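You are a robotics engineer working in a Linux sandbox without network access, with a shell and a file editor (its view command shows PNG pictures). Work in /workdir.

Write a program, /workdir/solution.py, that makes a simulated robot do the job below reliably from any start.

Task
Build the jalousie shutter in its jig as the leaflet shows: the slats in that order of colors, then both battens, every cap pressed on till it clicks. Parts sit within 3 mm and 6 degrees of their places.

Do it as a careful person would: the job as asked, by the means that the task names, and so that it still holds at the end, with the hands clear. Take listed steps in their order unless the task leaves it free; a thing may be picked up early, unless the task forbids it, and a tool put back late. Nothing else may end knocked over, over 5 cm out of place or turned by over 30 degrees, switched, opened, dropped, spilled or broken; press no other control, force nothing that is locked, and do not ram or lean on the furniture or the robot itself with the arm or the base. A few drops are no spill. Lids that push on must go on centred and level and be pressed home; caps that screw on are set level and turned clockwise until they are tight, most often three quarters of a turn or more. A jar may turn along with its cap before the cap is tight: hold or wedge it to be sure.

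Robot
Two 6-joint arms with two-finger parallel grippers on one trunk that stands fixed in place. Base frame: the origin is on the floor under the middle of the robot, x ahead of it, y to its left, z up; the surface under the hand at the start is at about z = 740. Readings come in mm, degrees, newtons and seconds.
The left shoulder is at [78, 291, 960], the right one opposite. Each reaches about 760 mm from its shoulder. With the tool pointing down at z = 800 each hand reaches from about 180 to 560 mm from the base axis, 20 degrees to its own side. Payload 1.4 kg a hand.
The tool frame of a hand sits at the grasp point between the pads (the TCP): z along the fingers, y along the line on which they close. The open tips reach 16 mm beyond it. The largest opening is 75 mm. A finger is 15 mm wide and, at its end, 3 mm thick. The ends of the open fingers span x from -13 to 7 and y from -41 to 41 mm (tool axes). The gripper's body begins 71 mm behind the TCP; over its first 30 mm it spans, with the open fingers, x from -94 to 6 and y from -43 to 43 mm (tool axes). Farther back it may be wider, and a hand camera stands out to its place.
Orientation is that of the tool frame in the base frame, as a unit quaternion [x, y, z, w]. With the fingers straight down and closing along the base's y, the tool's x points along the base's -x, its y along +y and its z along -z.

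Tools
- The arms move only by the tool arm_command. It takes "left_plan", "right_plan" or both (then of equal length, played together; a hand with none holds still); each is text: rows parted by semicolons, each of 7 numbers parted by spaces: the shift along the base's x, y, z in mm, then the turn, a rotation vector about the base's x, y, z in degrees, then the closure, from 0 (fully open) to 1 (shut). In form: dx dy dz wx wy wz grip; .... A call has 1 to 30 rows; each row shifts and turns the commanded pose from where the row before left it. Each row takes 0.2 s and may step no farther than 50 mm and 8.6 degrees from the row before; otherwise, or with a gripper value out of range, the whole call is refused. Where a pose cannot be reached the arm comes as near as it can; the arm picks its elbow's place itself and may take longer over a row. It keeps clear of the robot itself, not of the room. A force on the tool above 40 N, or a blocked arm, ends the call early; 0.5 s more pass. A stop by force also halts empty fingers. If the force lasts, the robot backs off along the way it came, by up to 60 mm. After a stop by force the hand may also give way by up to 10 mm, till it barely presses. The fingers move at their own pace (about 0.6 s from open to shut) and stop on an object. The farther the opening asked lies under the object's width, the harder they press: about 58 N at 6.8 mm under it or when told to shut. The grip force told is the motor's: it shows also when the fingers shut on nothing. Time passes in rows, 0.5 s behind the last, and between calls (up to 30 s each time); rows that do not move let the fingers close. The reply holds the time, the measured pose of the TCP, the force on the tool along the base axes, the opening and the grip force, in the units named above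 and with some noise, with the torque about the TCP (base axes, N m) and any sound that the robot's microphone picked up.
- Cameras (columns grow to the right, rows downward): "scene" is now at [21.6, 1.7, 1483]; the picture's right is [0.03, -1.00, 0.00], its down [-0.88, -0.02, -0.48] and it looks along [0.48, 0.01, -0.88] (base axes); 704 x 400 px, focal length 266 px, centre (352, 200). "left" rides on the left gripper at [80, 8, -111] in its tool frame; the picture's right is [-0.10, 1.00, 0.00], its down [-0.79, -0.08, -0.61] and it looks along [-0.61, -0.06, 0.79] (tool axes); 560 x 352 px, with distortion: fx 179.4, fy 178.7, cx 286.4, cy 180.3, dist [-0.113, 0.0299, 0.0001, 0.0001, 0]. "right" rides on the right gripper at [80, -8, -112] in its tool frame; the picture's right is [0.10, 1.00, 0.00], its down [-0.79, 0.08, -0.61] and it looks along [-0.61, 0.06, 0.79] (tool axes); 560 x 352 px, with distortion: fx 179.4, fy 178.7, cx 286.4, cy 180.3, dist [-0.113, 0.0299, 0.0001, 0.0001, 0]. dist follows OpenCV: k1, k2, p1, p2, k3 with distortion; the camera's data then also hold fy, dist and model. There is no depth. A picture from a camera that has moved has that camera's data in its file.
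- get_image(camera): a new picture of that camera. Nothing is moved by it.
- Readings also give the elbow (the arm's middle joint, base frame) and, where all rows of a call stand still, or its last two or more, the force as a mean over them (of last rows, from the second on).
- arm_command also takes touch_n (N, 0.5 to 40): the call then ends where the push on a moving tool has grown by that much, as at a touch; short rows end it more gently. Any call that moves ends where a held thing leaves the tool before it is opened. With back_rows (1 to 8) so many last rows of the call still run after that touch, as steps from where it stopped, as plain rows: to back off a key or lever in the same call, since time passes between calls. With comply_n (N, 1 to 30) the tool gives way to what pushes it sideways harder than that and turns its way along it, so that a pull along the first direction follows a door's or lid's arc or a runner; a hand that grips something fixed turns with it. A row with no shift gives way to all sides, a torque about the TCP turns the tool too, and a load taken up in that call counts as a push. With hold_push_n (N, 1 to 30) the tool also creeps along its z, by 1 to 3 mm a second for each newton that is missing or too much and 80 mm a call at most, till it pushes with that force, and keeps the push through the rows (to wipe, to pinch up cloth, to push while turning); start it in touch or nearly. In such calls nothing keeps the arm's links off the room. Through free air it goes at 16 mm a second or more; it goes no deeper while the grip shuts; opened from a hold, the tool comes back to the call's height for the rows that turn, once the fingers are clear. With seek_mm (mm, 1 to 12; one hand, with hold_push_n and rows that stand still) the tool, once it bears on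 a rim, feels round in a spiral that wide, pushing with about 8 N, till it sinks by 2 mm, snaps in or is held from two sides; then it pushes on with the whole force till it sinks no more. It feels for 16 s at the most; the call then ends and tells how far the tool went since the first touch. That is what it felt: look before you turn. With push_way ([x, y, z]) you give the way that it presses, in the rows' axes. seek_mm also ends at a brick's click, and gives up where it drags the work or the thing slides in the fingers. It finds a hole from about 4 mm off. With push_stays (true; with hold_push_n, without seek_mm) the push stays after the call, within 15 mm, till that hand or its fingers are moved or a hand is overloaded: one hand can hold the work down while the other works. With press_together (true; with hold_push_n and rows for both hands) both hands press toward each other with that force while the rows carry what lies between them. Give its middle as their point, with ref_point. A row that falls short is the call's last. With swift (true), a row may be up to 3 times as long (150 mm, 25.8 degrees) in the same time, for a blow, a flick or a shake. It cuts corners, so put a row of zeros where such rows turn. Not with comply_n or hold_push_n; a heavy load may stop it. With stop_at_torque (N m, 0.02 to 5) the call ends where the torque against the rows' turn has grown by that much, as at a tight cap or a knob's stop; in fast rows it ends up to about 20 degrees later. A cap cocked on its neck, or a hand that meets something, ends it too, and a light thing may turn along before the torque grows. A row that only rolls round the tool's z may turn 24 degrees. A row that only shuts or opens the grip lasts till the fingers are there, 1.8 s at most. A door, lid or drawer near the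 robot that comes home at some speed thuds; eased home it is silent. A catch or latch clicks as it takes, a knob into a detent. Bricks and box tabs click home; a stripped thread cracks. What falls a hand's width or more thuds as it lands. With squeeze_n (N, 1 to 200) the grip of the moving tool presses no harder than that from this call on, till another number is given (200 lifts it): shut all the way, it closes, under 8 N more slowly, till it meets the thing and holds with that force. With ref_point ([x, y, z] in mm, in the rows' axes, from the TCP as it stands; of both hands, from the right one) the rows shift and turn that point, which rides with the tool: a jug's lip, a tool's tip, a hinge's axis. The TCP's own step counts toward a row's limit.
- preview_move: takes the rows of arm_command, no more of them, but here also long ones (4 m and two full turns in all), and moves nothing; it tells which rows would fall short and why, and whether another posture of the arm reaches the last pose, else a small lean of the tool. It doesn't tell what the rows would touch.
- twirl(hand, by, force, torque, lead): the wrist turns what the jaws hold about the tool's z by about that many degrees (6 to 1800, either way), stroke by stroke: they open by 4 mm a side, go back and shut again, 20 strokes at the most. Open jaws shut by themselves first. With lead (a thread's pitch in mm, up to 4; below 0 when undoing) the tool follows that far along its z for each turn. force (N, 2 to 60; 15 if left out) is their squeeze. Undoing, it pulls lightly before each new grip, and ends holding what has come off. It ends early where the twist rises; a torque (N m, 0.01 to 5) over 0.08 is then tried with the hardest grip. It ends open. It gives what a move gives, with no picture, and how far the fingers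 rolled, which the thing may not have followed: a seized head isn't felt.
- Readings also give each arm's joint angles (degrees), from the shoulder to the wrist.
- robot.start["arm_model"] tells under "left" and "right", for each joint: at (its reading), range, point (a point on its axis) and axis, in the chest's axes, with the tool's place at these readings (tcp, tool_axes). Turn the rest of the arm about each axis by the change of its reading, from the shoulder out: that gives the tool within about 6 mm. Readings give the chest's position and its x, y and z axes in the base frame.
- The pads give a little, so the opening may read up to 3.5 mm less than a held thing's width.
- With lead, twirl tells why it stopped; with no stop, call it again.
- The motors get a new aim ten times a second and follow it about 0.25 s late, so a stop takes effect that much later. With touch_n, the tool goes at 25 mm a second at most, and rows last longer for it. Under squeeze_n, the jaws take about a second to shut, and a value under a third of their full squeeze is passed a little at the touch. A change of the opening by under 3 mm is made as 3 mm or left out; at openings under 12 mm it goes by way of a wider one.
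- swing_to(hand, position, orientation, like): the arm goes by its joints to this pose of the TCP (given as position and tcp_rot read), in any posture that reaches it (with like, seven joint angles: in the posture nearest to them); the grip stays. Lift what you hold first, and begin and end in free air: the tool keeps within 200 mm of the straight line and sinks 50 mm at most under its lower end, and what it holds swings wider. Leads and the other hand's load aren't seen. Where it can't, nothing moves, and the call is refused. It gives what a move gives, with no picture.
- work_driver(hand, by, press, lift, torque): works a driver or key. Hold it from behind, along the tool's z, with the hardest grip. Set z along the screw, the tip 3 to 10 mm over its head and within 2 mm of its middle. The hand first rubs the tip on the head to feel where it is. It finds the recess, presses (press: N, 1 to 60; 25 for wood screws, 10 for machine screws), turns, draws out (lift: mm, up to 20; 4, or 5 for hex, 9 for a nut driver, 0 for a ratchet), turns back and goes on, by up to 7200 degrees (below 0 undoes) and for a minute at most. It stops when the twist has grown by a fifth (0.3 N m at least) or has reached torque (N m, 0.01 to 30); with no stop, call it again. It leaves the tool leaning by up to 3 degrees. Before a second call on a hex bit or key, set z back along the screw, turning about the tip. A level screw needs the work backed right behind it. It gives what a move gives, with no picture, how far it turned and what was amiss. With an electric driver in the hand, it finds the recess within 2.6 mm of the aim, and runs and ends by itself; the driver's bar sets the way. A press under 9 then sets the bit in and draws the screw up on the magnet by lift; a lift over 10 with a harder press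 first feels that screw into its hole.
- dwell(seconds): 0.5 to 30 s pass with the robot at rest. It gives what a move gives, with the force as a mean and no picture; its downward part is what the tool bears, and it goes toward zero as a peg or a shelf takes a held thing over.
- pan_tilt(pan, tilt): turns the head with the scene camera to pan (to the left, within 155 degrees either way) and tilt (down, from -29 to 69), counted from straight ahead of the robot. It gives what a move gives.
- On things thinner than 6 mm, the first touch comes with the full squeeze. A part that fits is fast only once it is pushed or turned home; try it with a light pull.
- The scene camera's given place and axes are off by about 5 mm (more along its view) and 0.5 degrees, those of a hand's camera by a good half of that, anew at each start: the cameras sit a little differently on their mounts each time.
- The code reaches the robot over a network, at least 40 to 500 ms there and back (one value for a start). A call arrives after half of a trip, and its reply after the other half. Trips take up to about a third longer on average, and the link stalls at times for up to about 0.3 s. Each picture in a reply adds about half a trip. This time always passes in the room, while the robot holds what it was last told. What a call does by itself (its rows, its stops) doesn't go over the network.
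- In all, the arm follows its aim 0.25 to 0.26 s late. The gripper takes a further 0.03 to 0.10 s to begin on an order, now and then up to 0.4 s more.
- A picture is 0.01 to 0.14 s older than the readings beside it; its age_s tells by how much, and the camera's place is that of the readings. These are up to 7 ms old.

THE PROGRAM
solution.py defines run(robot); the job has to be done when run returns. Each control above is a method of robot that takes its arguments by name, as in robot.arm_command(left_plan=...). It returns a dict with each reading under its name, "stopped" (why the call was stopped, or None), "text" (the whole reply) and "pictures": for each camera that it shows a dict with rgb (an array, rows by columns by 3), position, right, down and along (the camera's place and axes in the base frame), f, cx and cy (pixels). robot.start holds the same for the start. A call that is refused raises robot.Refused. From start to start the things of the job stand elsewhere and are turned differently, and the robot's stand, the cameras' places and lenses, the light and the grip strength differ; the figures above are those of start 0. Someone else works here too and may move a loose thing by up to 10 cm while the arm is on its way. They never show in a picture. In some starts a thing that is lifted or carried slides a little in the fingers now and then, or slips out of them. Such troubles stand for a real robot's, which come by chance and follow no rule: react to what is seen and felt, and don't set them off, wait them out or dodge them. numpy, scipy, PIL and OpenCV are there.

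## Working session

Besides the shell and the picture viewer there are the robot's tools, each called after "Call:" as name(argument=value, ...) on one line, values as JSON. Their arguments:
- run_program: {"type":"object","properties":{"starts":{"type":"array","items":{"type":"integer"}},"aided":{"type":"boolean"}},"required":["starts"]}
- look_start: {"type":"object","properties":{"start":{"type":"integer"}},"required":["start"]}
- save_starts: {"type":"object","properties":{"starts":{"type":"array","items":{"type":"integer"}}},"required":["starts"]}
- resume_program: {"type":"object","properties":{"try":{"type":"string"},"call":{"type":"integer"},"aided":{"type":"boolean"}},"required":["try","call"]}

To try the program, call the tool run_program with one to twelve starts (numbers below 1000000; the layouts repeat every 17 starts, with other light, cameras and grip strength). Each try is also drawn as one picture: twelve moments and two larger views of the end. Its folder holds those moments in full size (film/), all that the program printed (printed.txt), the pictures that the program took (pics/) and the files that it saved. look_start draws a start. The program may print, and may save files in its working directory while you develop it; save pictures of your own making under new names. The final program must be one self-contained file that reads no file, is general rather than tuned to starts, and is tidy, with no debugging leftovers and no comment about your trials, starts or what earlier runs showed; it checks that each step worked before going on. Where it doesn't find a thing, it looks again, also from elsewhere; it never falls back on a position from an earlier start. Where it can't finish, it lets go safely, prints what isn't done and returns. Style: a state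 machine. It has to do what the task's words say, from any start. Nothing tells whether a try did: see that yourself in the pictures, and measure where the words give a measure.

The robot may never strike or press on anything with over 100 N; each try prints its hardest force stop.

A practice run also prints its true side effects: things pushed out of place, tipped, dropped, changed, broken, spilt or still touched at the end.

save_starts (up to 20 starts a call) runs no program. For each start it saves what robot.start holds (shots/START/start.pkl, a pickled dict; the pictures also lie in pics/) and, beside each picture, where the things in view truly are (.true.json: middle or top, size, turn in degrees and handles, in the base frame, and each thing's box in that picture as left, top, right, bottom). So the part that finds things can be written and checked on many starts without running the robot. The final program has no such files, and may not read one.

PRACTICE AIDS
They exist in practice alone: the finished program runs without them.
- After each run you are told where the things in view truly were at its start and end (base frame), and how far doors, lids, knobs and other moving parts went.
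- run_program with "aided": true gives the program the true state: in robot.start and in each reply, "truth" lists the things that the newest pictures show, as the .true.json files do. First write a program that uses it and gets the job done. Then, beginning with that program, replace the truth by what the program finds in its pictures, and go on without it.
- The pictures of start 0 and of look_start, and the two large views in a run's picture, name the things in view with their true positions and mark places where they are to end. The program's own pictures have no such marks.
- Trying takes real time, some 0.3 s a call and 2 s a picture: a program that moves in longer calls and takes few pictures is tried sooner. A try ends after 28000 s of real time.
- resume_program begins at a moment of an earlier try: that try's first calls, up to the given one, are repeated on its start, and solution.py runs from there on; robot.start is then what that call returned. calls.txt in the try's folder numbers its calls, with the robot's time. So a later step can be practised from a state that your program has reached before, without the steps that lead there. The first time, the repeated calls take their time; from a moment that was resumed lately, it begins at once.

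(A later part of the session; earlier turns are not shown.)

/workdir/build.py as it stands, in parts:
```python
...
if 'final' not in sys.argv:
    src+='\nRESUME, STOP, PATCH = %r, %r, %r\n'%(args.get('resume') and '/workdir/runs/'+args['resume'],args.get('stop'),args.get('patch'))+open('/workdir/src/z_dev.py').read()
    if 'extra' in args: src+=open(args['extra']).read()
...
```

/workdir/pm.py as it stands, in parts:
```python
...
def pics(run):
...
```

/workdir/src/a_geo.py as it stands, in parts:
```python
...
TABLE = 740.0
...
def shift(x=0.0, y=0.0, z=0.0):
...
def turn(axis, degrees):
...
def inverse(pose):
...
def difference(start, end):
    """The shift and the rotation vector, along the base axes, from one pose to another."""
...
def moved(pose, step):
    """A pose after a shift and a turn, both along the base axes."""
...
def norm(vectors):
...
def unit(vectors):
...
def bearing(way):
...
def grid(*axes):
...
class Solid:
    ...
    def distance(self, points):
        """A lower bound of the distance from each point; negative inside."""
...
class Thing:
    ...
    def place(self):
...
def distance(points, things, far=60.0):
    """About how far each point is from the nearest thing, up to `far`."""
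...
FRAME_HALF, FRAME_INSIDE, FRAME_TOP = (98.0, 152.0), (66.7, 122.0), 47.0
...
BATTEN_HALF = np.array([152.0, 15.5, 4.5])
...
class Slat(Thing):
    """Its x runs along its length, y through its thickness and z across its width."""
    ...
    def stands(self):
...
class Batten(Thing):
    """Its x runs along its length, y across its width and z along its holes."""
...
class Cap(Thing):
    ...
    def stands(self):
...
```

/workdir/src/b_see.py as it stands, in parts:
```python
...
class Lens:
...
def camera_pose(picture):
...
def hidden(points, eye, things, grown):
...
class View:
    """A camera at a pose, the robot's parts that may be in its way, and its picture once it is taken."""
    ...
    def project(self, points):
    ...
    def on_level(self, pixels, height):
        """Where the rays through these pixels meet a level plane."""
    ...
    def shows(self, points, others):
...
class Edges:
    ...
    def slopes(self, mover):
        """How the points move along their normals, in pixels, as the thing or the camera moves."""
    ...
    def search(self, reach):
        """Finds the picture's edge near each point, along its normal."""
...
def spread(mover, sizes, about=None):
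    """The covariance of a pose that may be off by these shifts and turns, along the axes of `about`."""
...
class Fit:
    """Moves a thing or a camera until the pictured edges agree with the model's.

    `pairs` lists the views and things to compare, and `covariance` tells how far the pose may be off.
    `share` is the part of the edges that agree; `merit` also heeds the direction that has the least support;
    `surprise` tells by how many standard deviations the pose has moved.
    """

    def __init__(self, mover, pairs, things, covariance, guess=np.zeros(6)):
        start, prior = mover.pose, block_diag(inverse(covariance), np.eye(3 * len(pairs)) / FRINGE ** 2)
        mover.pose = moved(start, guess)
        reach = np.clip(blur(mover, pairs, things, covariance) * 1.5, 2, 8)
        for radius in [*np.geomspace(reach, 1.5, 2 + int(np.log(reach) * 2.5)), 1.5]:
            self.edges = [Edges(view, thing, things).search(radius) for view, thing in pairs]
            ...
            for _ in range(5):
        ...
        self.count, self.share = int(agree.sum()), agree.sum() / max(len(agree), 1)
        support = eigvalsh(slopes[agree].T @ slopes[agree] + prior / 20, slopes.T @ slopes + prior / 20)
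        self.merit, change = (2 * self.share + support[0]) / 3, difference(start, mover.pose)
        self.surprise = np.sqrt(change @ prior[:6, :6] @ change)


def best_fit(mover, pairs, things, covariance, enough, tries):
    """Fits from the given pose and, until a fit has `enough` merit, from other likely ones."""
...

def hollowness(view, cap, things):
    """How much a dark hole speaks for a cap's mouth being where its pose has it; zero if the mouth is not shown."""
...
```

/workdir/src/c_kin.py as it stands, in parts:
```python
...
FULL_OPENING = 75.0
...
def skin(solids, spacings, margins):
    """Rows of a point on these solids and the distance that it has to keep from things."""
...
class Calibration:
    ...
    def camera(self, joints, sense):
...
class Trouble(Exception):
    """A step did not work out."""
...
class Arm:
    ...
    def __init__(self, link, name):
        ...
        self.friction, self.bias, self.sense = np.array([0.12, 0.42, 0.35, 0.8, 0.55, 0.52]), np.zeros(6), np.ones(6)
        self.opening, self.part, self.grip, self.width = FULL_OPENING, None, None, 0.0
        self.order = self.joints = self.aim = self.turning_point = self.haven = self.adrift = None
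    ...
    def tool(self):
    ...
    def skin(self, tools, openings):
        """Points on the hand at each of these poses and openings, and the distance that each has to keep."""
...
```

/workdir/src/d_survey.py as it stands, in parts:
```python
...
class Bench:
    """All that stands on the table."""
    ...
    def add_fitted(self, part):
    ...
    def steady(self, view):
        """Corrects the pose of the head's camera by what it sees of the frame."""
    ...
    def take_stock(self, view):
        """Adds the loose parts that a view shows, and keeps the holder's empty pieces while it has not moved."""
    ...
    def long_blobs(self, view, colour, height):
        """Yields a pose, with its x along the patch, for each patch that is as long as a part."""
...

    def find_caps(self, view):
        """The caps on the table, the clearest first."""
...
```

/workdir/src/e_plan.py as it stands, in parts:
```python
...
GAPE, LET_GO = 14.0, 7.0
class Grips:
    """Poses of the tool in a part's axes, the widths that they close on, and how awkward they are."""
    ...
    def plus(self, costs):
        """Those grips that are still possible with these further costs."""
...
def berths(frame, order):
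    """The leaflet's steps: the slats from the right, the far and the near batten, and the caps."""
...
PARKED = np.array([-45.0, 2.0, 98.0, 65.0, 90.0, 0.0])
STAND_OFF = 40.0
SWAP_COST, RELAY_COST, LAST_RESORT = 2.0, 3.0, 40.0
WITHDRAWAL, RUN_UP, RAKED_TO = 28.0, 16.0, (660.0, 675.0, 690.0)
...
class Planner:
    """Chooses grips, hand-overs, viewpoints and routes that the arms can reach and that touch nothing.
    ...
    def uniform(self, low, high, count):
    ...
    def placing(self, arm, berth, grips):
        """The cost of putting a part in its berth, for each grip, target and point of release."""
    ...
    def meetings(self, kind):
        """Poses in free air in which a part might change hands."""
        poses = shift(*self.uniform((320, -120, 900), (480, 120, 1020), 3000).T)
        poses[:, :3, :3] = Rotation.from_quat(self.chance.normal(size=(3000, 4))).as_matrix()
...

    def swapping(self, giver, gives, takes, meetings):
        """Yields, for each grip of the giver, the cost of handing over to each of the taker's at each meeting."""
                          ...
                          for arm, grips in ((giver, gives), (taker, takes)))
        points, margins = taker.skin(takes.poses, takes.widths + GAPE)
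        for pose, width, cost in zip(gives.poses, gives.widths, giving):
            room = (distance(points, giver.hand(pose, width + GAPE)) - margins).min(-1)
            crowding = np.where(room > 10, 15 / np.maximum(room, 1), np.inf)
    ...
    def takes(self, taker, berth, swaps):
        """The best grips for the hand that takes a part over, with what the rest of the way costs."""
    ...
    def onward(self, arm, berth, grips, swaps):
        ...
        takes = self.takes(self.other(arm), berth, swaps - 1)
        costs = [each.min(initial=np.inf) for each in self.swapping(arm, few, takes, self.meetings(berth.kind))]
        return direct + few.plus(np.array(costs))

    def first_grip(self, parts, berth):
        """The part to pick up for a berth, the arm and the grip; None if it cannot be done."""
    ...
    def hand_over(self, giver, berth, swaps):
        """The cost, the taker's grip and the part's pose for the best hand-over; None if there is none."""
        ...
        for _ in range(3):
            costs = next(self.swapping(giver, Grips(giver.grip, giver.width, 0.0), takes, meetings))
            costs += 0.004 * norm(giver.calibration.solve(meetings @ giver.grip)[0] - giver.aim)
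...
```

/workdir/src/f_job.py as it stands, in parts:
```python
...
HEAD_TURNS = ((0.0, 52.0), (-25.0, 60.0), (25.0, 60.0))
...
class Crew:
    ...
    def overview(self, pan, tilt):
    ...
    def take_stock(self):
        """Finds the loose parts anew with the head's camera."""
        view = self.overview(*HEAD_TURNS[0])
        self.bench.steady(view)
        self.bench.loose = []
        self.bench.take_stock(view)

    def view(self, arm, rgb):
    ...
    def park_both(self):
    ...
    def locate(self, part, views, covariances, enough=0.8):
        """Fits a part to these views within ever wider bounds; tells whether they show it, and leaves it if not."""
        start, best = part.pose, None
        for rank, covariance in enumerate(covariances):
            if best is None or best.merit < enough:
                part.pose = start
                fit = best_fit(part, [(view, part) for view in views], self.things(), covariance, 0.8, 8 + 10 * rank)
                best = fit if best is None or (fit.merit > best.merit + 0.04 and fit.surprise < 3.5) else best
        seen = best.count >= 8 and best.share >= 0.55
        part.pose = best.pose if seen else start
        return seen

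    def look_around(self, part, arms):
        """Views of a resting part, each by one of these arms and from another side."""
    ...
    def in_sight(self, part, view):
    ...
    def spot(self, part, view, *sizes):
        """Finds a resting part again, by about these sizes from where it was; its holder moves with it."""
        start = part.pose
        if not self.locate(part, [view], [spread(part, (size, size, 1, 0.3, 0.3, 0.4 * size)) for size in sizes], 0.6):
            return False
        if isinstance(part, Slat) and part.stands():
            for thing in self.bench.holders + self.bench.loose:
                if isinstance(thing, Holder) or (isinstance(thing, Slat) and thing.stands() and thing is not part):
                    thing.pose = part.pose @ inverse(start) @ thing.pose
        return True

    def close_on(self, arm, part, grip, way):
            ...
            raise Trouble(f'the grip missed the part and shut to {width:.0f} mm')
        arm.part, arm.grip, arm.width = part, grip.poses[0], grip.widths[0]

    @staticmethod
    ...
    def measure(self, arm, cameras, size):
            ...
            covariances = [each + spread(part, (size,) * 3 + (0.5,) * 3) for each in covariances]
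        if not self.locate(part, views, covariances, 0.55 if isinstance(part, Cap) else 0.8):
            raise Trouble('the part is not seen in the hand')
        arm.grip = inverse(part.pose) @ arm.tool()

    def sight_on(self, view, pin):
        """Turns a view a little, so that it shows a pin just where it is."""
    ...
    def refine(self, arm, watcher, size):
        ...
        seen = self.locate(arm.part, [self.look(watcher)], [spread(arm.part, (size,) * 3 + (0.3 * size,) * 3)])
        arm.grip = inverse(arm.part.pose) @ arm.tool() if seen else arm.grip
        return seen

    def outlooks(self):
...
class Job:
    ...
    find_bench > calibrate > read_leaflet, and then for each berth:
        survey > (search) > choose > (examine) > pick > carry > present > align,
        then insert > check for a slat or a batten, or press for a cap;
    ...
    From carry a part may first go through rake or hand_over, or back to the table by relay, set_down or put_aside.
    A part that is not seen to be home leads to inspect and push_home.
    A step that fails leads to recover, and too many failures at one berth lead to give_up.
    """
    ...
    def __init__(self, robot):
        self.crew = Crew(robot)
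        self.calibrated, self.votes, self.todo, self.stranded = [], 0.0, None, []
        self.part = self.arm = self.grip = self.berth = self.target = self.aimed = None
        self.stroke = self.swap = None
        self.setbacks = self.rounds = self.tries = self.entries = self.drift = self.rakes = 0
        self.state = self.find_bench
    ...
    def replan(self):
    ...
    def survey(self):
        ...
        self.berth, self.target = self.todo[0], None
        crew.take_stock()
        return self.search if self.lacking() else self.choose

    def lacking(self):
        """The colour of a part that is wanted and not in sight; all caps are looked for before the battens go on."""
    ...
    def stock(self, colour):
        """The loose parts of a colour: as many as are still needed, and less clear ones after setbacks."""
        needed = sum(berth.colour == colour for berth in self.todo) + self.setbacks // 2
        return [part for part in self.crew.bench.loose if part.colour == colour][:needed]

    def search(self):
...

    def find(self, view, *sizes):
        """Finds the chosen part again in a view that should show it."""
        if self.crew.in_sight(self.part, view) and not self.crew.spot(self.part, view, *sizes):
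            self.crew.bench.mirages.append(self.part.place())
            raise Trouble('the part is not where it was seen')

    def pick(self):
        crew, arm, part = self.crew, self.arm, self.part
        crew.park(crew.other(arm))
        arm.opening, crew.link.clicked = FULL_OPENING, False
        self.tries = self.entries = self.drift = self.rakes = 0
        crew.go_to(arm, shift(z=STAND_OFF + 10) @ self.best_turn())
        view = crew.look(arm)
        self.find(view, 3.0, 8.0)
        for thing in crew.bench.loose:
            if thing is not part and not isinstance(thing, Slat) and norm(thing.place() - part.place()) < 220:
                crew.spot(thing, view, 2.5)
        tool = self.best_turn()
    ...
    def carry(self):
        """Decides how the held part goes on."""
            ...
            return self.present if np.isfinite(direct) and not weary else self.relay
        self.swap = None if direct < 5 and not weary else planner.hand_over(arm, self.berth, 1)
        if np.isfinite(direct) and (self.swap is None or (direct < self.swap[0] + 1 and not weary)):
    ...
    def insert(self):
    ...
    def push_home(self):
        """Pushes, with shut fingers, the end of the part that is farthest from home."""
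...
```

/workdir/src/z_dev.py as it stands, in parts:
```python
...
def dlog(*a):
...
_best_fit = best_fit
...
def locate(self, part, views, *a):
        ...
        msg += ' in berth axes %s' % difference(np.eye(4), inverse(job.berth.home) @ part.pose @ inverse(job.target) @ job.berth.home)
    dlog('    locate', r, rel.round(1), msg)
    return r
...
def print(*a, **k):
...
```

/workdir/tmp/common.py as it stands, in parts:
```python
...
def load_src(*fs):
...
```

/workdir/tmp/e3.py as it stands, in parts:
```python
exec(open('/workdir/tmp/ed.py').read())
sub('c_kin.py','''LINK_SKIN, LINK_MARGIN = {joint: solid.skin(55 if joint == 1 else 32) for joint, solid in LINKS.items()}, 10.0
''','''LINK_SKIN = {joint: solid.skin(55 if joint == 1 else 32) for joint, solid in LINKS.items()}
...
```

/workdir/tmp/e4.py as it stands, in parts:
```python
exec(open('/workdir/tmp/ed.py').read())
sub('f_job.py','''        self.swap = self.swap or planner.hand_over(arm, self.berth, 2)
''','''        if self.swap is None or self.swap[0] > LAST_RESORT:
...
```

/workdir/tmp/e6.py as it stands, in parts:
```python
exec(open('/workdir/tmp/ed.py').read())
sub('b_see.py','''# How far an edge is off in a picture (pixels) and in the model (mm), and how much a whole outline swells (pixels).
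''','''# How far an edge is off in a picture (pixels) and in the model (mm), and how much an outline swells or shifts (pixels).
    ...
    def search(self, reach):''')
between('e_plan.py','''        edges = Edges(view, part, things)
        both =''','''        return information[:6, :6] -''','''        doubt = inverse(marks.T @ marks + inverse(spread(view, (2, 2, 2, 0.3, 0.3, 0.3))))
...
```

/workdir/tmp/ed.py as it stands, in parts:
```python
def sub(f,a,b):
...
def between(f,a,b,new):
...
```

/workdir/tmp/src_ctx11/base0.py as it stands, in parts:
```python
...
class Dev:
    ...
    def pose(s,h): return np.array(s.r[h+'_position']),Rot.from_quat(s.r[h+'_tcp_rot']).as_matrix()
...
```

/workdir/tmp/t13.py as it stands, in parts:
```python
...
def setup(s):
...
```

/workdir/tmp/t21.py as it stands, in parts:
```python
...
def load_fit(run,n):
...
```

View /workdir/tmp/z.png

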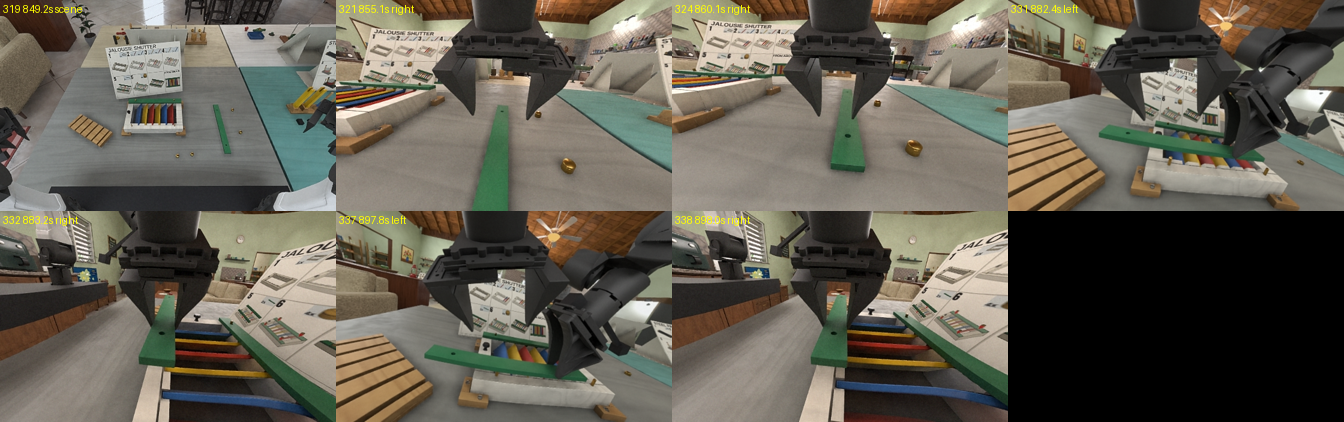

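```bash
cd /workdir; python3 - <<'EOF'
exec(open('/workdir/tmp/ed.py').read())
sub('b_see.py',"""def hollowness(view, cap, things):""","""def fit_lengthwise(part, pairs, things, fit):
    \"\"\"A long part's sides fit anywhere along its length. Gives a fit in which its ends agree clearly better, if any.\"\"\"
    better = []
    for part.pose in fit.pose @ shift(np.arange(-108.0, 109.0, 6.0)):
        other = Fit(part, pairs, things, spread(part, (3, 0.7, 0.7, 0.4, 0.4, 0.4), part.pose))
        length = other.pose[:3, X]
        if (other.share > max(fit.share + 0.08, 0.7) and other.count > 0.9 * fit.count
                and length @ other.covariance[:3, :3] @ length < 6.0):
            better.append(other)
    return max(better, key=lambda other: other.count * other.share, default=fit)


def hollowness(view, cap, things):""")
sub('f_job.py',"""        start, best = part.pose, None
        for rank, covariance in enumerate(covariances):
            if best is None or best.merit < enough:
                part.pose = start
                fit = best_fit(part, [(view, part) for view in views], self.things(), covariance, 0.8, 8 + 10 * rank)
                best = fit if best is None or (fit.merit > best.merit + 0.04 and fit.surprise < 3.5) else best
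""","""        start, best, pairs = part.pose, None, [(view, part) for view in views]
        for rank, covariance in enumerate(covariances):
            if best is None or best.merit < enough:
                part.pose = start
                fit = best_fit(part, pairs, self.things(), covariance, 0.8, 8 + 10 * rank)
                best = fit if best is None or (fit.merit > best.merit + 0.04 and fit.surprise < 3.5) else best
        if best.merit < 0.7 and best.count >= 8 and not isinstance(part, Cap):
            best = fit_lengthwise(part, pairs, self.things(), best)
""")
EOF
python3 build.py; cd tmp; cat > t73.py <<'EOF'
# lengthwise search: false jumps on real fits, and recovery from made-up offsets
src=open('t21.py').read().split("if __name__")[0]; exec(src)
import collections
rng=np.random.default_rng(int(sys.argv[1])); mode=sys.argv[2]; T=time.time(); res=collections.defaultdict(collections.Counter); items=[]
for run in sorted(os.listdir('/workdir/runs')):
    if run[:3] not in ('029','030'): continue
    state=last=None
    for l in open(f'/workdir/runs/{run}/dev.txt'):
        if 'STATE' in l: state=l.split('STATE')[1].split()[0]; last=None
        m=re.search(r' f(\d+) (Batten|Slat) n=(\d+) share=([\d.]+) merit=([\d.]+)',l)
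        if m and last is None: last=(int(m[1]),m[2],float(m[5]))
        if 'locate' in l:
            if last and 'True' in l: items.append((run,state)+last)
            last=None
if mode=='false': items=[i for i in items if i[4]<.7]
else: items=[i for i in items if i[1] in('pick','present','hand_over')]; items=[i for i in items if i[3]=='Batten' or rng.random()<.2]
rng.shuffle(items); print(len(items))
for run,state,n,kind,merit in items:
    if time.time()-T>500: break
    mover,pairs,things,cov,truth=load_fit(run,n); start=mover.pose
    fit=_best_fit(mover,pairs,things,cov,.8,6); true=fit.pose
    if mode=='false':
        o=fit_lengthwise(mover,pairs,things,fit); d=(inverse(true)@o.pose)[0,3]
        res[state,kind]['jump' if abs(d)>2.5 else 'stay']+=1
        if abs(d)>2.5: print(run,state,n,kind,'d %.1f'%d,fit.count,'%.2f'%fit.share,o.count,'%.2f'%o.share)
    else:
        off=rng.choice([-1,1])*rng.uniform(20,100); mover.pose=start@shift(off)
        f=_best_fit(mover,pairs,things,cov,.8,6); o=fit_lengthwise(mover,pairs,things,f) if f.merit<.7 and f.count>=8 else f
        e=abs((inverse(true)@o.pose)[0,3]); r='found' if e<4 else 'refused' if o.share<.55 else 'WRONG'
        res[state,kind][r]+=1
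        if r=='WRONG': print(run,state,n,kind,'off %.0f e %.0f'%(off,e),'true',fit.count,'%.2f %.2f'%(fit.share,fit.merit),'got',o.count,'%.2f %.2f'%(o.share,o.merit))
for k,v in sorted(res.items()): print(k,dict(v))
EOF
export OMP_NUM_THREADS=1; python3 t73.py 0 false > o1.txt 2>&1 & python3 t73.py 1 off > o2.txt 2>&1; wait; tail -25 o1.txt; tail -40 o2.txt
```

```text
2509 lines
505
029_start122 align 183 Batten d 47.4 157 0.84 144 0.93
030_start145 hand_over 191 Batten d -47.3 64 0.74 65 0.89
('align', 'Batten') {'stay': 20, 'jump': 1}
('align', 'Slat') {'stay': 51}
('hand_over', 'Batten') {'stay': 5, 'jump': 1}
('hand_over', 'Slat') {'stay': 17}
('insert', 'Batten') {'stay': 7}
('insert', 'Slat') {'stay': 33}
('pick', 'Batten') {'stay': 5}
('pick', 'Slat') {'stay': 11}
('present', 'Batten') {'stay': 23}
('present', 'Slat') {'stay': 20}
('rake', 'Batten') {'stay': 2}
029_start117 pick 163 Batten off -37 e 37 true 84 0.90 0.73 got 56 0.86 0.58
030_start145 hand_over 191 Batten off 73 e 27 true 64 0.74 0.54 got 62 0.78 0.54
029_start123 hand_over 186 Batten off -86 e 86 true 80 0.89 0.77 got 53 0.84 0.57
030_start134 present 183 Batten off 97 e 96 true 160 0.94 0.64 got 106 0.95 0.64
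029_start118 present 193 Batten off 74 e 75 true 164 0.78 0.55 got 121 0.78 0.52
030_start142 pick 171 Batten off 53 e 25 true 84 1.00 1.00 got 100 0.93 0.63
029_start124 hand_over 171 Batten off 32 e 26 true 98 0.92 0.87 got 93 0.85 0.57
030_start142 pick 202 Batten off 71 e 68 true 70 1.00 1.00 got 95 0.81 0.54
030_start142 pick 206 Batten off 36 e 36 true 67 1.00 1.00 got 78 0.90 0.60
029_start123 pick 180 Batten off 45 e 45 true 60 0.97 0.95 got 81 0.87 0.59
030_start142 pick 175 Batten off 62 e 61 true 90 1.00 1.00 got 98 0.82 0.55
029_start126 pick 297 Batten off 90 e 58 true 57 0.86 0.69 got 88 0.77 0.52
029_start128 pick 248 Batten off 24 e 24 true 81 1.00 1.00 got 94 0.93 0.62
030_start143 hand_over 233 Batten off 100 e 6 true 76 0.67 0.45 got 79 0.71 0.52
030_start135 hand_over 53 Slat off 73 e 7 true 46 0.72 0.49 got 51 0.80 0.56
029_start110 pick 172 Batten off 48 e 27 true 73 1.00 1.00 got 102 0.93 0.63
029_start128 pick 235 Batten off 85 e 29 true 81 1.00 1.00 got 100 0.93 0.62
029_start126 present 264 Batten off -87 e 85 true 160 0.84 0.57 got 107 0.78 0.53
029_start118 present 180 Batten off -73 e 73 true 170 0.83 0.66 got 132 0.63 0.42
029_start117 pick 192 Batten off -82 e 82 true 63 0.98 0.96 got 42 0.89 0.60
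030_start143 pick 219 Batten off 86 e 85 true 68 1.00 1.00 got 92 0.78 0.52
029_start126 pick 188 Batten off 37 e 10 true 96 0.98 0.92 got 108 0.98 0.83
029_start117 pick 159 Batten off -49 e 49 true 82 0.98 0.94 got 54 0.90 0.60
029_start123 present 191 Batten off -96 e 4 true 159 0.86 0.58 got 156 0.82 0.57
029_start128 pick 232 Batten off -99 e 6 true 80 1.00 1.00 got 83 1.00 1.00
029_start117 hand_over 165 Batten off -37 e 33 true 107 0.95 0.94 got 87 0.78 0.52
030_start139 pick 154 Batten off -95 e 95 true 75 0.96 0.83 got 50 0.89 0.60
030_start140 pick 203 Batten off 25 e 25 true 86 0.98 0.96 got 91 0.91 0.61
029_start126 present 208 Batten off -89 e 89 true 152 0.82 0.55 got 108 0.82 0.57
030_start134 hand_over 174 Batten off -44 e 45 true 56 0.84 0.68 got 49 0.84 0.56
029_start117 hand_over 173 Batten off -69 e 68 true 85 0.92 0.84 got 67 0.93 0.63
030_start141 pick 178 Batten off -29 e 29 true 73 0.79 0.53 got 50 0.79 0.60
030_start143 pick 178 Batten off -65 e 5 true 39 0.97 0.91 got 40 0.98 0.90
029_start124 present 182 Batten off -22 e 20 true 175 0.95 0.67 got 153 0.88 0.59
('hand_over', 'Batten') {'found': 43, 'WRONG': 23, 'refused': 2}
('hand_over', 'Slat') {'found': 12, 'WRONG': 4, 'refused': 1}
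('pick', 'Batten') {'WRONG': 56, 'found': 20, 'refused': 1}
('pick', 'Slat') {'found': 28, 'refused': 1}
('present', 'Batten') {'WRONG': 13, 'found': 18, 'refused': 3}
('present', 'Slat') {'found': 20, 'WRONG': 1, 'refused': 1}
```

```bash
cd /workdir; python3 - <<'EOF'
exec(open('/workdir/tmp/ed.py').read())
between('b_see.py',"def fit_lengthwise(","def hollowness(","")
sub('f_job.py',"""        if best.merit < 0.7 and best.count >= 8 and not isinstance(part, Cap):
            best = fit_lengthwise(part, pairs, self.things(), best)
""","")
EOF
python3 build.py; cd tmp; cat > t74.py <<'EOF'
src=open('t21.py').read().split("if __name__")[0]; exec(src)
import collections
rng=np.random.default_rng(0); items=[]
for run in sorted(os.listdir('/workdir/runs')):
    if run[:3] not in ('027','029','030'): continue
    state=last=None; fresh=False
    for l in open(f'/workdir/runs/{run}/dev.txt'):
        if 'STATE' in l: state=l.split('STATE')[1].split()[0]; last=None; look=0
        if ' picture ' in l: fresh=True; look+=1
        m=re.search(r' f(\d+) (Batten|Slat) n=(\d+) share=([\d.]+) merit=([\d.]+)',l)
        if m and last is None: last=(int(m[1]),m[2],float(m[4]),float(m[5]))
        if 'locate' in l:
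            if last and 'True' in l and state=='pick' and fresh: items.append((run,look)+last)
            last=None; fresh=False
for kind in ('Batten','Slat'):
    for look in (1,2):
        s=np.array([3*i[5]-2*i[4] for i in items if i[3]==kind and i[1]==look]); print(kind,look,len(s),'support <.1,.2,.3:',[(s<t).sum() for t in (.1,.2,.3)])
res=collections.defaultdict(list); T=time.time(); rng.shuffle(items)
for run,look,n,kind,share,merit in items:
    if time.time()-T>150 or run[:3]=='027' or (kind=='Slat' and rng.random()<.6): continue
    mover,pairs,things,cov,truth=load_fit(run,n); start=mover.pose
    off=rng.choice([-1,1])*rng.uniform(15,100); mover.pose=start@shift(off)
    f=_best_fit(mover,pairs,things,cov,.8,8); e=abs((inverse(start)@f.pose)[0,3])
    if e>10: res[kind,look].append((f.share,3*f.merit-2*f.share))
for k,v in sorted(res.items()):
    v=np.array(v); p=v[v[:,0]>=.55]; print('shifted',k,len(v),'accepted now',len(p),'still accepted with support >= .1,.2,.3:',[(p[:,1]>=t).sum() for t in (.1,.2,.3)])
EOF
OMP_NUM_THREADS=1 python3 t74.py | sed 's/np.int64//g'
```

```text
2495 lines
Batten 1 55 support <.1,.2,.3: [(1), (2), (2)]
Batten 2 51 support <.1,.2,.3: [(5), (8), (9)]
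Slat 1 144 support <.1,.2,.3: [(14), (15), (16)]
Slat 2 144 support <.1,.2,.3: [(5), (16), (17)]
shifted ('Batten', 1) 37 accepted now 35 still accepted with support >= .1,.2,.3: [(1), (1), (0)]
shifted ('Batten', 2) 34 accepted now 34 still accepted with support >= .1,.2,.3: [(1), (1), (0)]
shifted ('Slat', 1) 34 accepted now 27 still accepted with support >= .1,.2,.3: [(0), (0), (0)]
shifted ('Slat', 2) 37 accepted now 25 still accepted with support >= .1,.2,.3: [(2), (1), (0)]
```

```bash
cd /workdir; python3 - <<'EOF'
exec(open('/workdir/tmp/ed.py').read())
sub('b_see.py',"""    `share` is the part of the edges that agree; `merit` also heeds the direction that has the least support;
    `surprise` tells by how many standard deviations the pose has moved.
""","""    `share` is the part of the edges that agree, `support` that part for the direction in which it is least,
    and `merit` a blend of the two; `surprise` tells by how many standard deviations the pose has moved.
""")
sub('b_see.py',"""        support = eigvalsh(slopes[agree].T @ slopes[agree] + prior / 20, slopes.T @ slopes + prior / 20)
        self.merit, change = (2 * self.share + support[0]) / 3, difference(start, mover.pose)
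""","""        self.support = eigvalsh(slopes[agree].T @ slopes[agree] + prior / 20, slopes.T @ slopes + prior / 20)[0]
        self.merit, change = (2 * self.share + self.support) / 3, difference(start, mover.pose)
""")
sub('f_job.py',"Fits a part to these views within ever wider bounds; tells whether they show it, and leaves it if not.","Fits a part to these views within ever wider bounds; if they do not show it, leaves it and gives None.")
sub('f_job.py',"""        part.pose = best.pose if seen else start
        return seen
""","""        part.pose = best.pose if seen else start
        return best if seen else None
""")
sub('f_job.py',"""        if not self.locate(part, [view], [spread(part, (size, size, 1, 0.3, 0.3, 0.4 * size)) for size in sizes], 0.6):
            return False
        if isinstance(part, Slat) and part.stands():
""","""        fit = self.locate(part, [view], [spread(part, (size, size, 1, 0.3, 0.3, 0.4 * size)) for size in sizes], 0.6)
        if fit and isinstance(part, Slat) and part.stands():
""")
sub('f_job.py',"""                    thing.pose = part.pose @ inverse(start) @ thing.pose
        return True
""","""                    thing.pose = part.pose @ inverse(start) @ thing.pose
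        return fit
""")
sub('f_job.py',"""        if not self.locate(part, views, covariances, 0.55 if isinstance(part, Cap) else 0.8):
            raise Trouble('the part is not seen in the hand')
        arm.grip = inverse(part.pose) @ arm.tool()
""","""        if not self.locate(part, views, covariances, 0.55 if isinstance(part, Cap) else 0.8):
            arm.unseen += 1
            raise Trouble('the part is not seen in the hand')
        arm.grip, arm.unseen = inverse(part.pose) @ arm.tool(), 0
""")
sub('f_job.py',"        arm.part, arm.grip, arm.width = part, grip.poses[0], grip.widths[0]\n","        arm.part, arm.grip, arm.width, arm.unseen = part, grip.poses[0], grip.widths[0], 0\n")
sub('c_kin.py',"self.opening, self.part, self.grip, self.width = FULL_OPENING, None, None, 0.0","self.opening, self.part, self.grip, self.width, self.unseen = FULL_OPENING, None, None, 0.0, 0")
sub('f_job.py',"""        arm.grip = inverse(arm.part.pose) @ arm.tool() if seen else arm.grip
        return seen
""","""        arm.grip = inverse(arm.part.pose) @ arm.tool() if seen else arm.grip
        return seen is not None
""")
between('f_job.py',"    def find(self, view, *sizes):","    def pick(self):",'''    def find(self, view, *sizes):
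        """Finds the chosen part again in a view that should show it.

        A long part's sides fit wherever it has been pushed along its length; if its ends are not seen as well,
        its place has to be confirmed from above.
        """
        crew, part = self.crew, self.part
        if crew.in_sight(part, view):
            fit = crew.spot(part, view, *sizes)
            if not fit:
                crew.bench.mirages.append(part.place())
                raise Trouble('the part is not where it was seen')
            if fit.support < 0.1 and not isinstance(part, Cap) and norm(part.place() - self.doubted) > 12:
                self.doubted = part.place()
                raise Trouble('the ends of the part are not seen where they should be')

''')
sub('f_job.py',"        self.stroke = self.swap = None\n","        self.stroke, self.swap, self.doubted = None, None, np.inf\n")
sub('f_job.py',"""        self.swap = None if direct < 5""","""        if arm.unseen >= 3:
            return self.put_aside
        self.swap = None if direct < 5""")
sub('z_dev.py',"dlog('    locate', r, rel.round(1), msg)","dlog('    locate', bool(r), rel.round(1), msg)")
# hand-overs over bare table
sub('e_plan.py',"""        poses = shift(*self.uniform((320, -120, 900), (480, 120, 1020), 3000).T)""","""        poses = shift(*self.uniform((270, -120, 880), (460, 120, 1020), 3000).T)""")
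sub('e_plan.py',"""    def swapping(self, giver, gives, takes, meetings):""","""    def hazard(self, kind, poses):
        \"\"\"The cost of a part's being, at these poses, over anything but the bare table before the frame.\"\"\"
        ends = grid((-0.7, 0, 0.7), (0,), (0,)) * kind.SOLID.extent
        ahead = carry(inverse(self.bench.frame.pose) @ poses, ends)[..., X]
        return (np.maximum(ahead - CLEAR_STRIP[1], 0) / 40 + np.maximum(CLEAR_STRIP[0] - ahead, 0) / 15).mean(-1)

    def swapping(self, giver, gives, takes, meetings):""")
sub('e_plan.py',"""        points, margins = taker.skin(takes.poses, takes.widths + GAPE)
""","""        points, margins = taker.skin(takes.poses, takes.widths + GAPE)
        taking += self.hazard(kind, meetings)
""")
sub('e_plan.py',"def swapping(self, giver, gives, takes, meetings):","def swapping(self, giver, kind, gives, takes, meetings):")
sub('e_plan.py',"""        costs = [each.min(initial=np.inf) for each in self.swapping(arm, few, takes, self.meetings(berth.kind))]
        return direct + few.plus(np.array(costs))
""","""        costs = self.swapping(arm, berth.kind, few, takes, self.meetings(berth.kind))
        return direct + few.plus(np.array([each.min(initial=np.inf) for each in costs]))
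""")
sub('e_plan.py',"self.swapping(giver, Grips(giver.grip","self.swapping(giver, berth.kind, Grips(giver.grip")
sub('e_plan.py',"STAND_OFF = 40.0\n","STAND_OFF, CLEAR_STRIP = 40.0, (-290.0, -200.0)\n")
EOF
python3 build.py; cd tmp; cat > t75.py <<'EOF'
exec(open('t13.py').read().split("if __name__")[0])
hz=Planner.hazard
for s in map(int,sys.argv[1:]):
    b,arms,pl,order=setup(s); todo=berths(b.frame,order); print('==',s,b.frame.place()[:2])
    for k,berth in enumerate(todo[:7]):
        parts=[p for p in b.loose if p.colour==berth.colour]; part=parts[0]
        if k in (0,3,6):
            txt=''
            for w in (0,1):
                Planner.hazard=lambda self,kind,poses:w*hz(self,kind,poses)
                o=pl.first_grip(parts,berth); part,arm,g=o; b.loose.remove(part); arm.part,arm.grip,arm.width=part,g.poses[0],g.widths[0]
                direct=pl.placing(arm,berth,Grips(arm.grip,arm.width,0.)).min(); h=pl.hand_over(arm,berth,1) or pl.hand_over(arm,berth,2)
                txt+=' | %s direct %.1f'%(arm.name[0],direct)
                if h: txt+=' swap %.1f hz %.1f at %s axis %s'%(h[0],hz(pl,berth.kind,h[2][None])[0],(h[2][:3,3]-b.frame.place()).round(),h[2][:3,0].round(1))
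                arm.part=None; arm.width=0; b.loose.append(part)
            print(berth.name,txt,flush=True)
        part.pose=berth.home; b.loose.remove(part); b.fitted.append(part)
EOF
export OMP_NUM_THREADS=1; timeout 550 python3 t75.py 14 3 6 > o1.txt 2>&1 & timeout 550 python3 t75.py 9 16 7 > o2.txt 2>&1; wait; cat o1.txt o2.txt | sed 's/  */ /g' | cut -c1-190
```

```text
2514 lines
== 14 [545. 80.]
slat 1 | l direct 3.7 swap 6.2 hz 2.6 at [-96. -61. 256.] axis [ 0.2 -1. -0.2] | l direct 3.7 swap 6.3 hz 0.0 at [-216. -77. 203.] axis [-0. -1. -0.2]
slat 4 | l direct 1.6 swap 5.9 hz 4.5 at [ -21. -180. 338.] axis [ 0.9 -0.4 0.1] | l direct 1.6 swap 6.1 hz 0.0 at [-245. 47. 304.] axis [ 0.5 -0.2 -0.9]
the far batten | r direct inf swap 8.5 hz 2.4 at [-108. -76. 294.] axis [ 0.9 -0.4 -0. ] | r direct inf swap 8.6 hz 0.0 at [-218. -111. 246.] axis [0.2 1. 0. ]
== 3 [595. 130.]
slat 1 | l direct 3.4 swap 6.5 hz 0.1 at [-208. -28. 319.] axis [ 0.5 -0.5 -0.7] | l direct 3.4 swap 6.6 hz 0.0 at [-209. -78. 244.] axis [ 0.1 -1. -0.2]
slat 4 | l direct 1.6 swap 6.5 hz 1.4 at [-143. -167. 328.] axis [ 1. 0.2 -0. ] | l direct 1.6 swap 7.7 hz 0.7 at [-181. -79. 248.] axis [ 0.9 -0.3 -0.3]
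the far batten | l direct inf swap 10.5 hz 1.0 at [-161. -10. 244.] axis [ 0.3 -1. 0.1] | l direct inf swap 10.7 hz 0.0 at [-216. -208. 323.] axis [ 0.1 -0.8 0.6]
== 6 [545. -20.]
slat 1 | l direct inf swap 6.5 hz 2.0 at [-122. 55. 268.] axis [ 1. 0.1 -0.1] | l direct inf swap 6.7 hz 0.0 at [-230. -95. 281.] axis [-0.2 0. 1. ]
slat 4 | l direct 3.1 swap 5.2 hz 0.3 at [-187. 166. 244.] axis [ 0.2 -0.3 -0.9] | l direct 3.1 swap 5.4 hz 0.0 at [-226. 154. 250.] axis [ 0.2 -0.2 -0.9]
the far batten | r direct inf swap 9.1 hz 3.8 at [-48. -70. 193.] axis [0.1 1. 0.1] | r direct inf swap 9.2 hz 0.0 at [-240. 8. 194.] axis [0.2 0.9 0.3]
== 9 [645. -20.]
slat 1 | l direct inf swap 6.3 hz 1.2 at [-156. 24. 318.] axis [1. 0.1 0. ] | l direct inf swap 7.0 hz 0.1 at [-238. 7. 217.] axis [ 0.9 0.2 -0.3]
slat 4 | l direct inf swap 5.9 hz 1.9 at [-123. 16. 315.] axis [1. 0.1 0.2] | l direct inf swap 6.4 hz 0.3 at [-219. 13. 344.] axis [1. 0.2 0.1]
the far batten | l direct inf swap 11.6 hz 0.7 at [-287. 153. 304.] axis [ 0.3 -0.8 0.5] | l direct inf swap 11.6 hz 0.0 at [-228. 79. 314.] axis [ 0.2 -0.9 0.5]
== 16 [595. 30.]
slat 1 | l direct inf swap 6.5 hz 1.9 at [-125. 7. 342.] axis [1. 0.3 0. ] | l direct inf swap 6.6 hz 0.0 at [-237. -149. 341.] axis [-0.5 0.1 0.8]
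slat 4 | l direct 3.1 swap 5.9 hz 1.2 at [-152. 90. 305.] axis [ 0.4 -0.4 -0.9] | l direct 3.1 swap 5.9 hz 0.0 at [-241. 90. 298.] axis [ 0.2 -0.4 -0.9]
the far batten | r direct inf swap 50.1 hz 0.0 at [-232. -187. 302.] axis [0.2 1. 0.2] | r direct inf swap 50.3 hz 0.0 at [-221. -154. 250.] axis [0.2 1. 0.1]
== 7 [595. -70.]
slat 1 | l direct inf swap 6.8 hz 0.3 at [-214. 5. 369.] axis [-0.9 -0.2 0.4] | l direct inf swap 6.3 hz 0.0 at [-233. -53. 318.] axis [-0.4 0.1 0.9]
slat 4 | l direct inf swap 6.4 hz 0.2 at [-192. 56. 327.] axis [-0.2 -0.2 1. ] | l direct inf swap 6.1 hz 0.4 at [-207. 127. 350.] axis [ 1. 0.2 -0.1]
the far batten | r direct inf swap 49.6 hz 1.2 at [-151. -74. 326.] axis [0.1 1. 0.3] | r direct inf swap 49.9 hz 0.0 at [-250. 54. 342.] axis [0.3 0.8 0.6]
```

```bash
cd /workdir; python3 - <<'EOF'
exec(open('/workdir/tmp/ed.py').read())
sub('e_plan.py','''        """The cost of a part's being, at these poses, over anything but the bare table before the frame."""
        ends = grid((-0.7, 0, 0.7), (0,), (0,)) * kind.SOLID.extent
        ahead = carry(inverse(self.bench.frame.pose) @ poses, ends)[..., X]
        return (np.maximum(ahead - CLEAR_STRIP[1], 0) / 40 + np.maximum(CLEAR_STRIP[0] - ahead, 0) / 15).mean(-1)
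''','''        """The cost of a part's being high up at these poses, or over anything but the bare table before the frame."""
        points = carry(inverse(self.bench.frame.pose) @ poses, grid((-0.7, 0, 0.7), (0,), (0,)) * kind.SOLID.extent)
        beyond, short = np.maximum(points[..., X] - CLEAR_STRIP[1], 0), np.maximum(CLEAR_STRIP[0] - points[..., X], 0)
        return (beyond / 40 + short / 15 + (points[..., Z] - 200) / 150).mean(-1)
''')
sub('d_survey.py',"""    def find_caps(self, view):""",'''    def find_propped(self, view, colour):
        """Yields the parts of a colour that lie on or against other things, each as low as it can and still be seen."""
        things, eye = self.things(), view.pose[:3, 3]
        known = [part for part in self.loose if part.colour == colour]
        heights = TABLE + BATTEN_HALF[Z] + grid(*[np.arange(17) * FRAME_TOP / 8] * 2)
        for level in self.long_blobs(view, colour, FRAME_TOP + 10):
            part = Batten(level) if colour == 'green' else Slat(level @ turn(X, 90.0), colour)
            ends = carry(level, grid((-1, 1), (0,), (0,)) * part.SOLID.extent)
            ends = eye + (ends - eye) * ((heights - eye[Z]) / (ends[:, Z] - eye[Z]))[..., None]
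            way, skin = unit(ends[:, 1] - ends[:, 0]), part.SOLID.skin(14)
            poses = (shift(*ends.mean(1).T) @ turn(Z, bearing(way)) @ turn(Y, -np.degrees(np.arcsin(way[:, Z])))
                     @ inverse(level) @ part.pose)
            poses = [pose for pose in poses[distance(carry(poses, skin), things).min(-1) > -4]
                     if view.shows(carry(pose, skin * (1, 0.5, 0.5)), things).mean() > 0.75]
            if poses and not hidden(view.on_level(view.project(part.place()[None]), TABLE), eye, known, 8)[0]:
                part.pose = min(poses, key=lambda pose: pose[Z, 3])
                yield part

    def find_caps(self, view):''')
sub('f_job.py','''        """Finds the loose parts anew with the head's camera."""
        view = self.overview(*HEAD_TURNS[0])
        self.bench.steady(view)
        self.bench.loose = []
        self.bench.take_stock(view)
''','''        """Finds the loose parts anew with the head's camera, and gives its view."""
        view = self.overview(*HEAD_TURNS[0])
        self.bench.steady(view)
        self.bench.loose = []
        self.bench.take_stock(view)
        return view
''')
sub('f_job.py','''        crew.take_stock()
        return self.search if self.lacking() else self.choose
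''','''        view, colour = crew.take_stock(), self.berth.colour
        if self.berth.kind is not Cap and len(self.stock(colour)) < self.needed(colour):
            self.fallen = list(crew.bench.find_propped(view, colour))
        return self.retrieve if self.fallen else self.search if self.lacking() else self.choose

    def retrieve(self):
        """Finds out with both hands how a part lies that seems to have fallen on other things; it is taken first."""
        crew, fallen, self.fallen = self.crew, self.fallen, []
        for part in fallen:
            crew.bench.loose.append(part)
            views = crew.look_around(part, crew.arms)
            crew.park_both()
            bounds = [spread(part, (6, 4, 4, roll, 2, 2), part.pose) for roll in (3, 10, 25)]
            if crew.locate(part, views, bounds):
                self.replan()
                choice = crew.planner.first_grip([part], self.berth)
                if choice is None:
                    raise Trouble('the fallen part cannot be gripped')
                self.part, self.arm, self.grip = choice
                return self.pick
            crew.bench.loose.remove(part)
        return self.search if self.lacking() else self.choose

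    def needed(self, colour):
        return sum(berth.colour == colour for berth in self.todo)
''')
sub('f_job.py','''        needed = sum(berth.colour == colour for berth in self.todo) + self.setbacks // 2
        return [part for part in self.crew.bench.loose if part.colour == colour][:needed]
''','''        parts = [part for part in self.crew.bench.loose if part.colour == colour]
        return parts[:self.needed(colour) + self.setbacks // 2]
''')
sub('f_job.py',"self.calibrated, self.votes, self.todo, self.stranded = [], 0.0, None, []","self.calibrated, self.votes, self.todo, self.stranded, self.fallen = [], 0.0, None, [], []")
sub('f_job.py',"survey > (search) > choose > (examine) > pick >","survey > (search) > choose > (examine) > pick >")
sub('f_job.py',"    A part that is not seen to be home leads to inspect and push_home.\n","    A part that is not seen to be home leads to inspect and push_home, one that has fallen on others to retrieve.\n")
EOF
python3 build.py; awk 'length>120{print FILENAME": "FNR": "length}' src/[a-f]_*.py; cd tmp; cat > t76.py <<'EOF'
import json,sys
from common import *
exec(load_src('a_geo','b_see','c_kin','d_survey','e_plan'))
sys.path.insert(0,'/workdir'); from pm import pics
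def view_of(f):
    p=json.load(open(f[:-3]+'json')); p['rgb']=cv2.imread(f)[...,::-1]; return View(Lens(p),camera_pose(p),[],p['rgb'])
P=[(c,f) for c,t,f in pics('031_start201') if 'scene' in f]
v=view_of(P[0][1]); b=Bench(v); b.take_stock(v); B=berths(b.frame,'red blue yellow red yellow blue'.split())
for x in B[:6]: b.add_fitted(Slat(x.home,x.colour))
for c,f in P:
    if c<335: continue
    if c>340 and len(b.fitted)==6: b.add_fitted(Batten(B[6].home))
    v=view_of(f)
    if abs(v.pose[1,2])>.1: continue
    b.steady(v); b.loose=[]; b.take_stock(v); T=time.time()
    r=list(b.find_propped(v,'green'))
    print(c,[(p.place()-b.frame.place()).round() for p in b.loose if p.colour=='green'],'propped',[((p.place()-b.frame.place()).round(1),p.pose[:3,0].round(2)) for p in r],'%.1fs'%(time.time()-T))
EOF
OMP_NUM_THREADS=1 python3 t76.py | sed 's/array//g; s/  */ /g'
```

```text
2556 lines
335 [([ -57., -312., 4.]), ([ -7., -57., 4.])] propped [] 0.7s
384 [([ -7., -57., 4.])] propped [(([62.8, 14. , 54.4]), ([-0.01, -1. , 0.02]))] 0.4s
388 [([ -7., -52., 4.])] propped [(([62.7, 14.1, 54.4]), ([-0.01, -1. , 0.02]))] 0.4s
424 [([ -9., -29., 4.])] propped [(([61.4, -1.6, 57.4]), ([-0.02, 1. , 0. ]))] 0.4s
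428 [([-13., -46., 4.])] propped [(([61.5, -1.6, 57.4]), ([-0.02, 1. , 0. ]))] 0.4s
432 [([-10., -27., 4.])] propped [(([61.5, -1.6, 57.4]), ([-0.02, 1. , 0. ]))] 0.4s
439 [([ -8., -53., 4.])] propped [(([63.9, 0.4, 54.4]), ([ 0.02, -1. , -0.02]))] 0.4s
473 [([ -8., -53., 4.])] propped [(([63.2, 10.5, 54.4]), ([ 0.02, -1. , -0.02]))] 0.4s
481 [([ -8., -53., 4.])] propped [(([61.5, -0.3, 57.4]), ([-0.02, 1. , 0. ]))] 0.4s
517 [([ -8., -55., 4.])] propped [(([61.4, 0.4, 57.4]), ([-0.02, 1. , 0. ]))] 0.4s
524 [] propped [(([64. , 0.6, 54.4]), ([ 0.02, -1. , -0.02])), (([-33.7, -38.1, 39.7]), ([-0.02, 0.99, -0.11]))] 0.4s
562 [([-10., -26., 4.])] propped [(([63.5, 14.2, 54.4]), ([ 0.02, -1. , -0.02]))] 0.4s
567 [([-20., -47., 4.])] propped [(([63.6, 12.6, 54.4]), ([ 0.02, -1. , -0.02]))] 0.3s
568 [([-19., -47., 4.])] propped [(([63.6, 14.2, 54.4]), ([ 0.02, -1. , -0.02]))] 0.3s
573 [([-57., -41., 4.])] propped [(([63.5, 12.6, 54.4]), ([ 0.02, -1. , -0.02]))] 0.3s
587 [([-56., -42., 4.])] propped [(([61.5, -0.3, 57.4]), ([-0.02, 1. , 0. ]))] 0.3s
```

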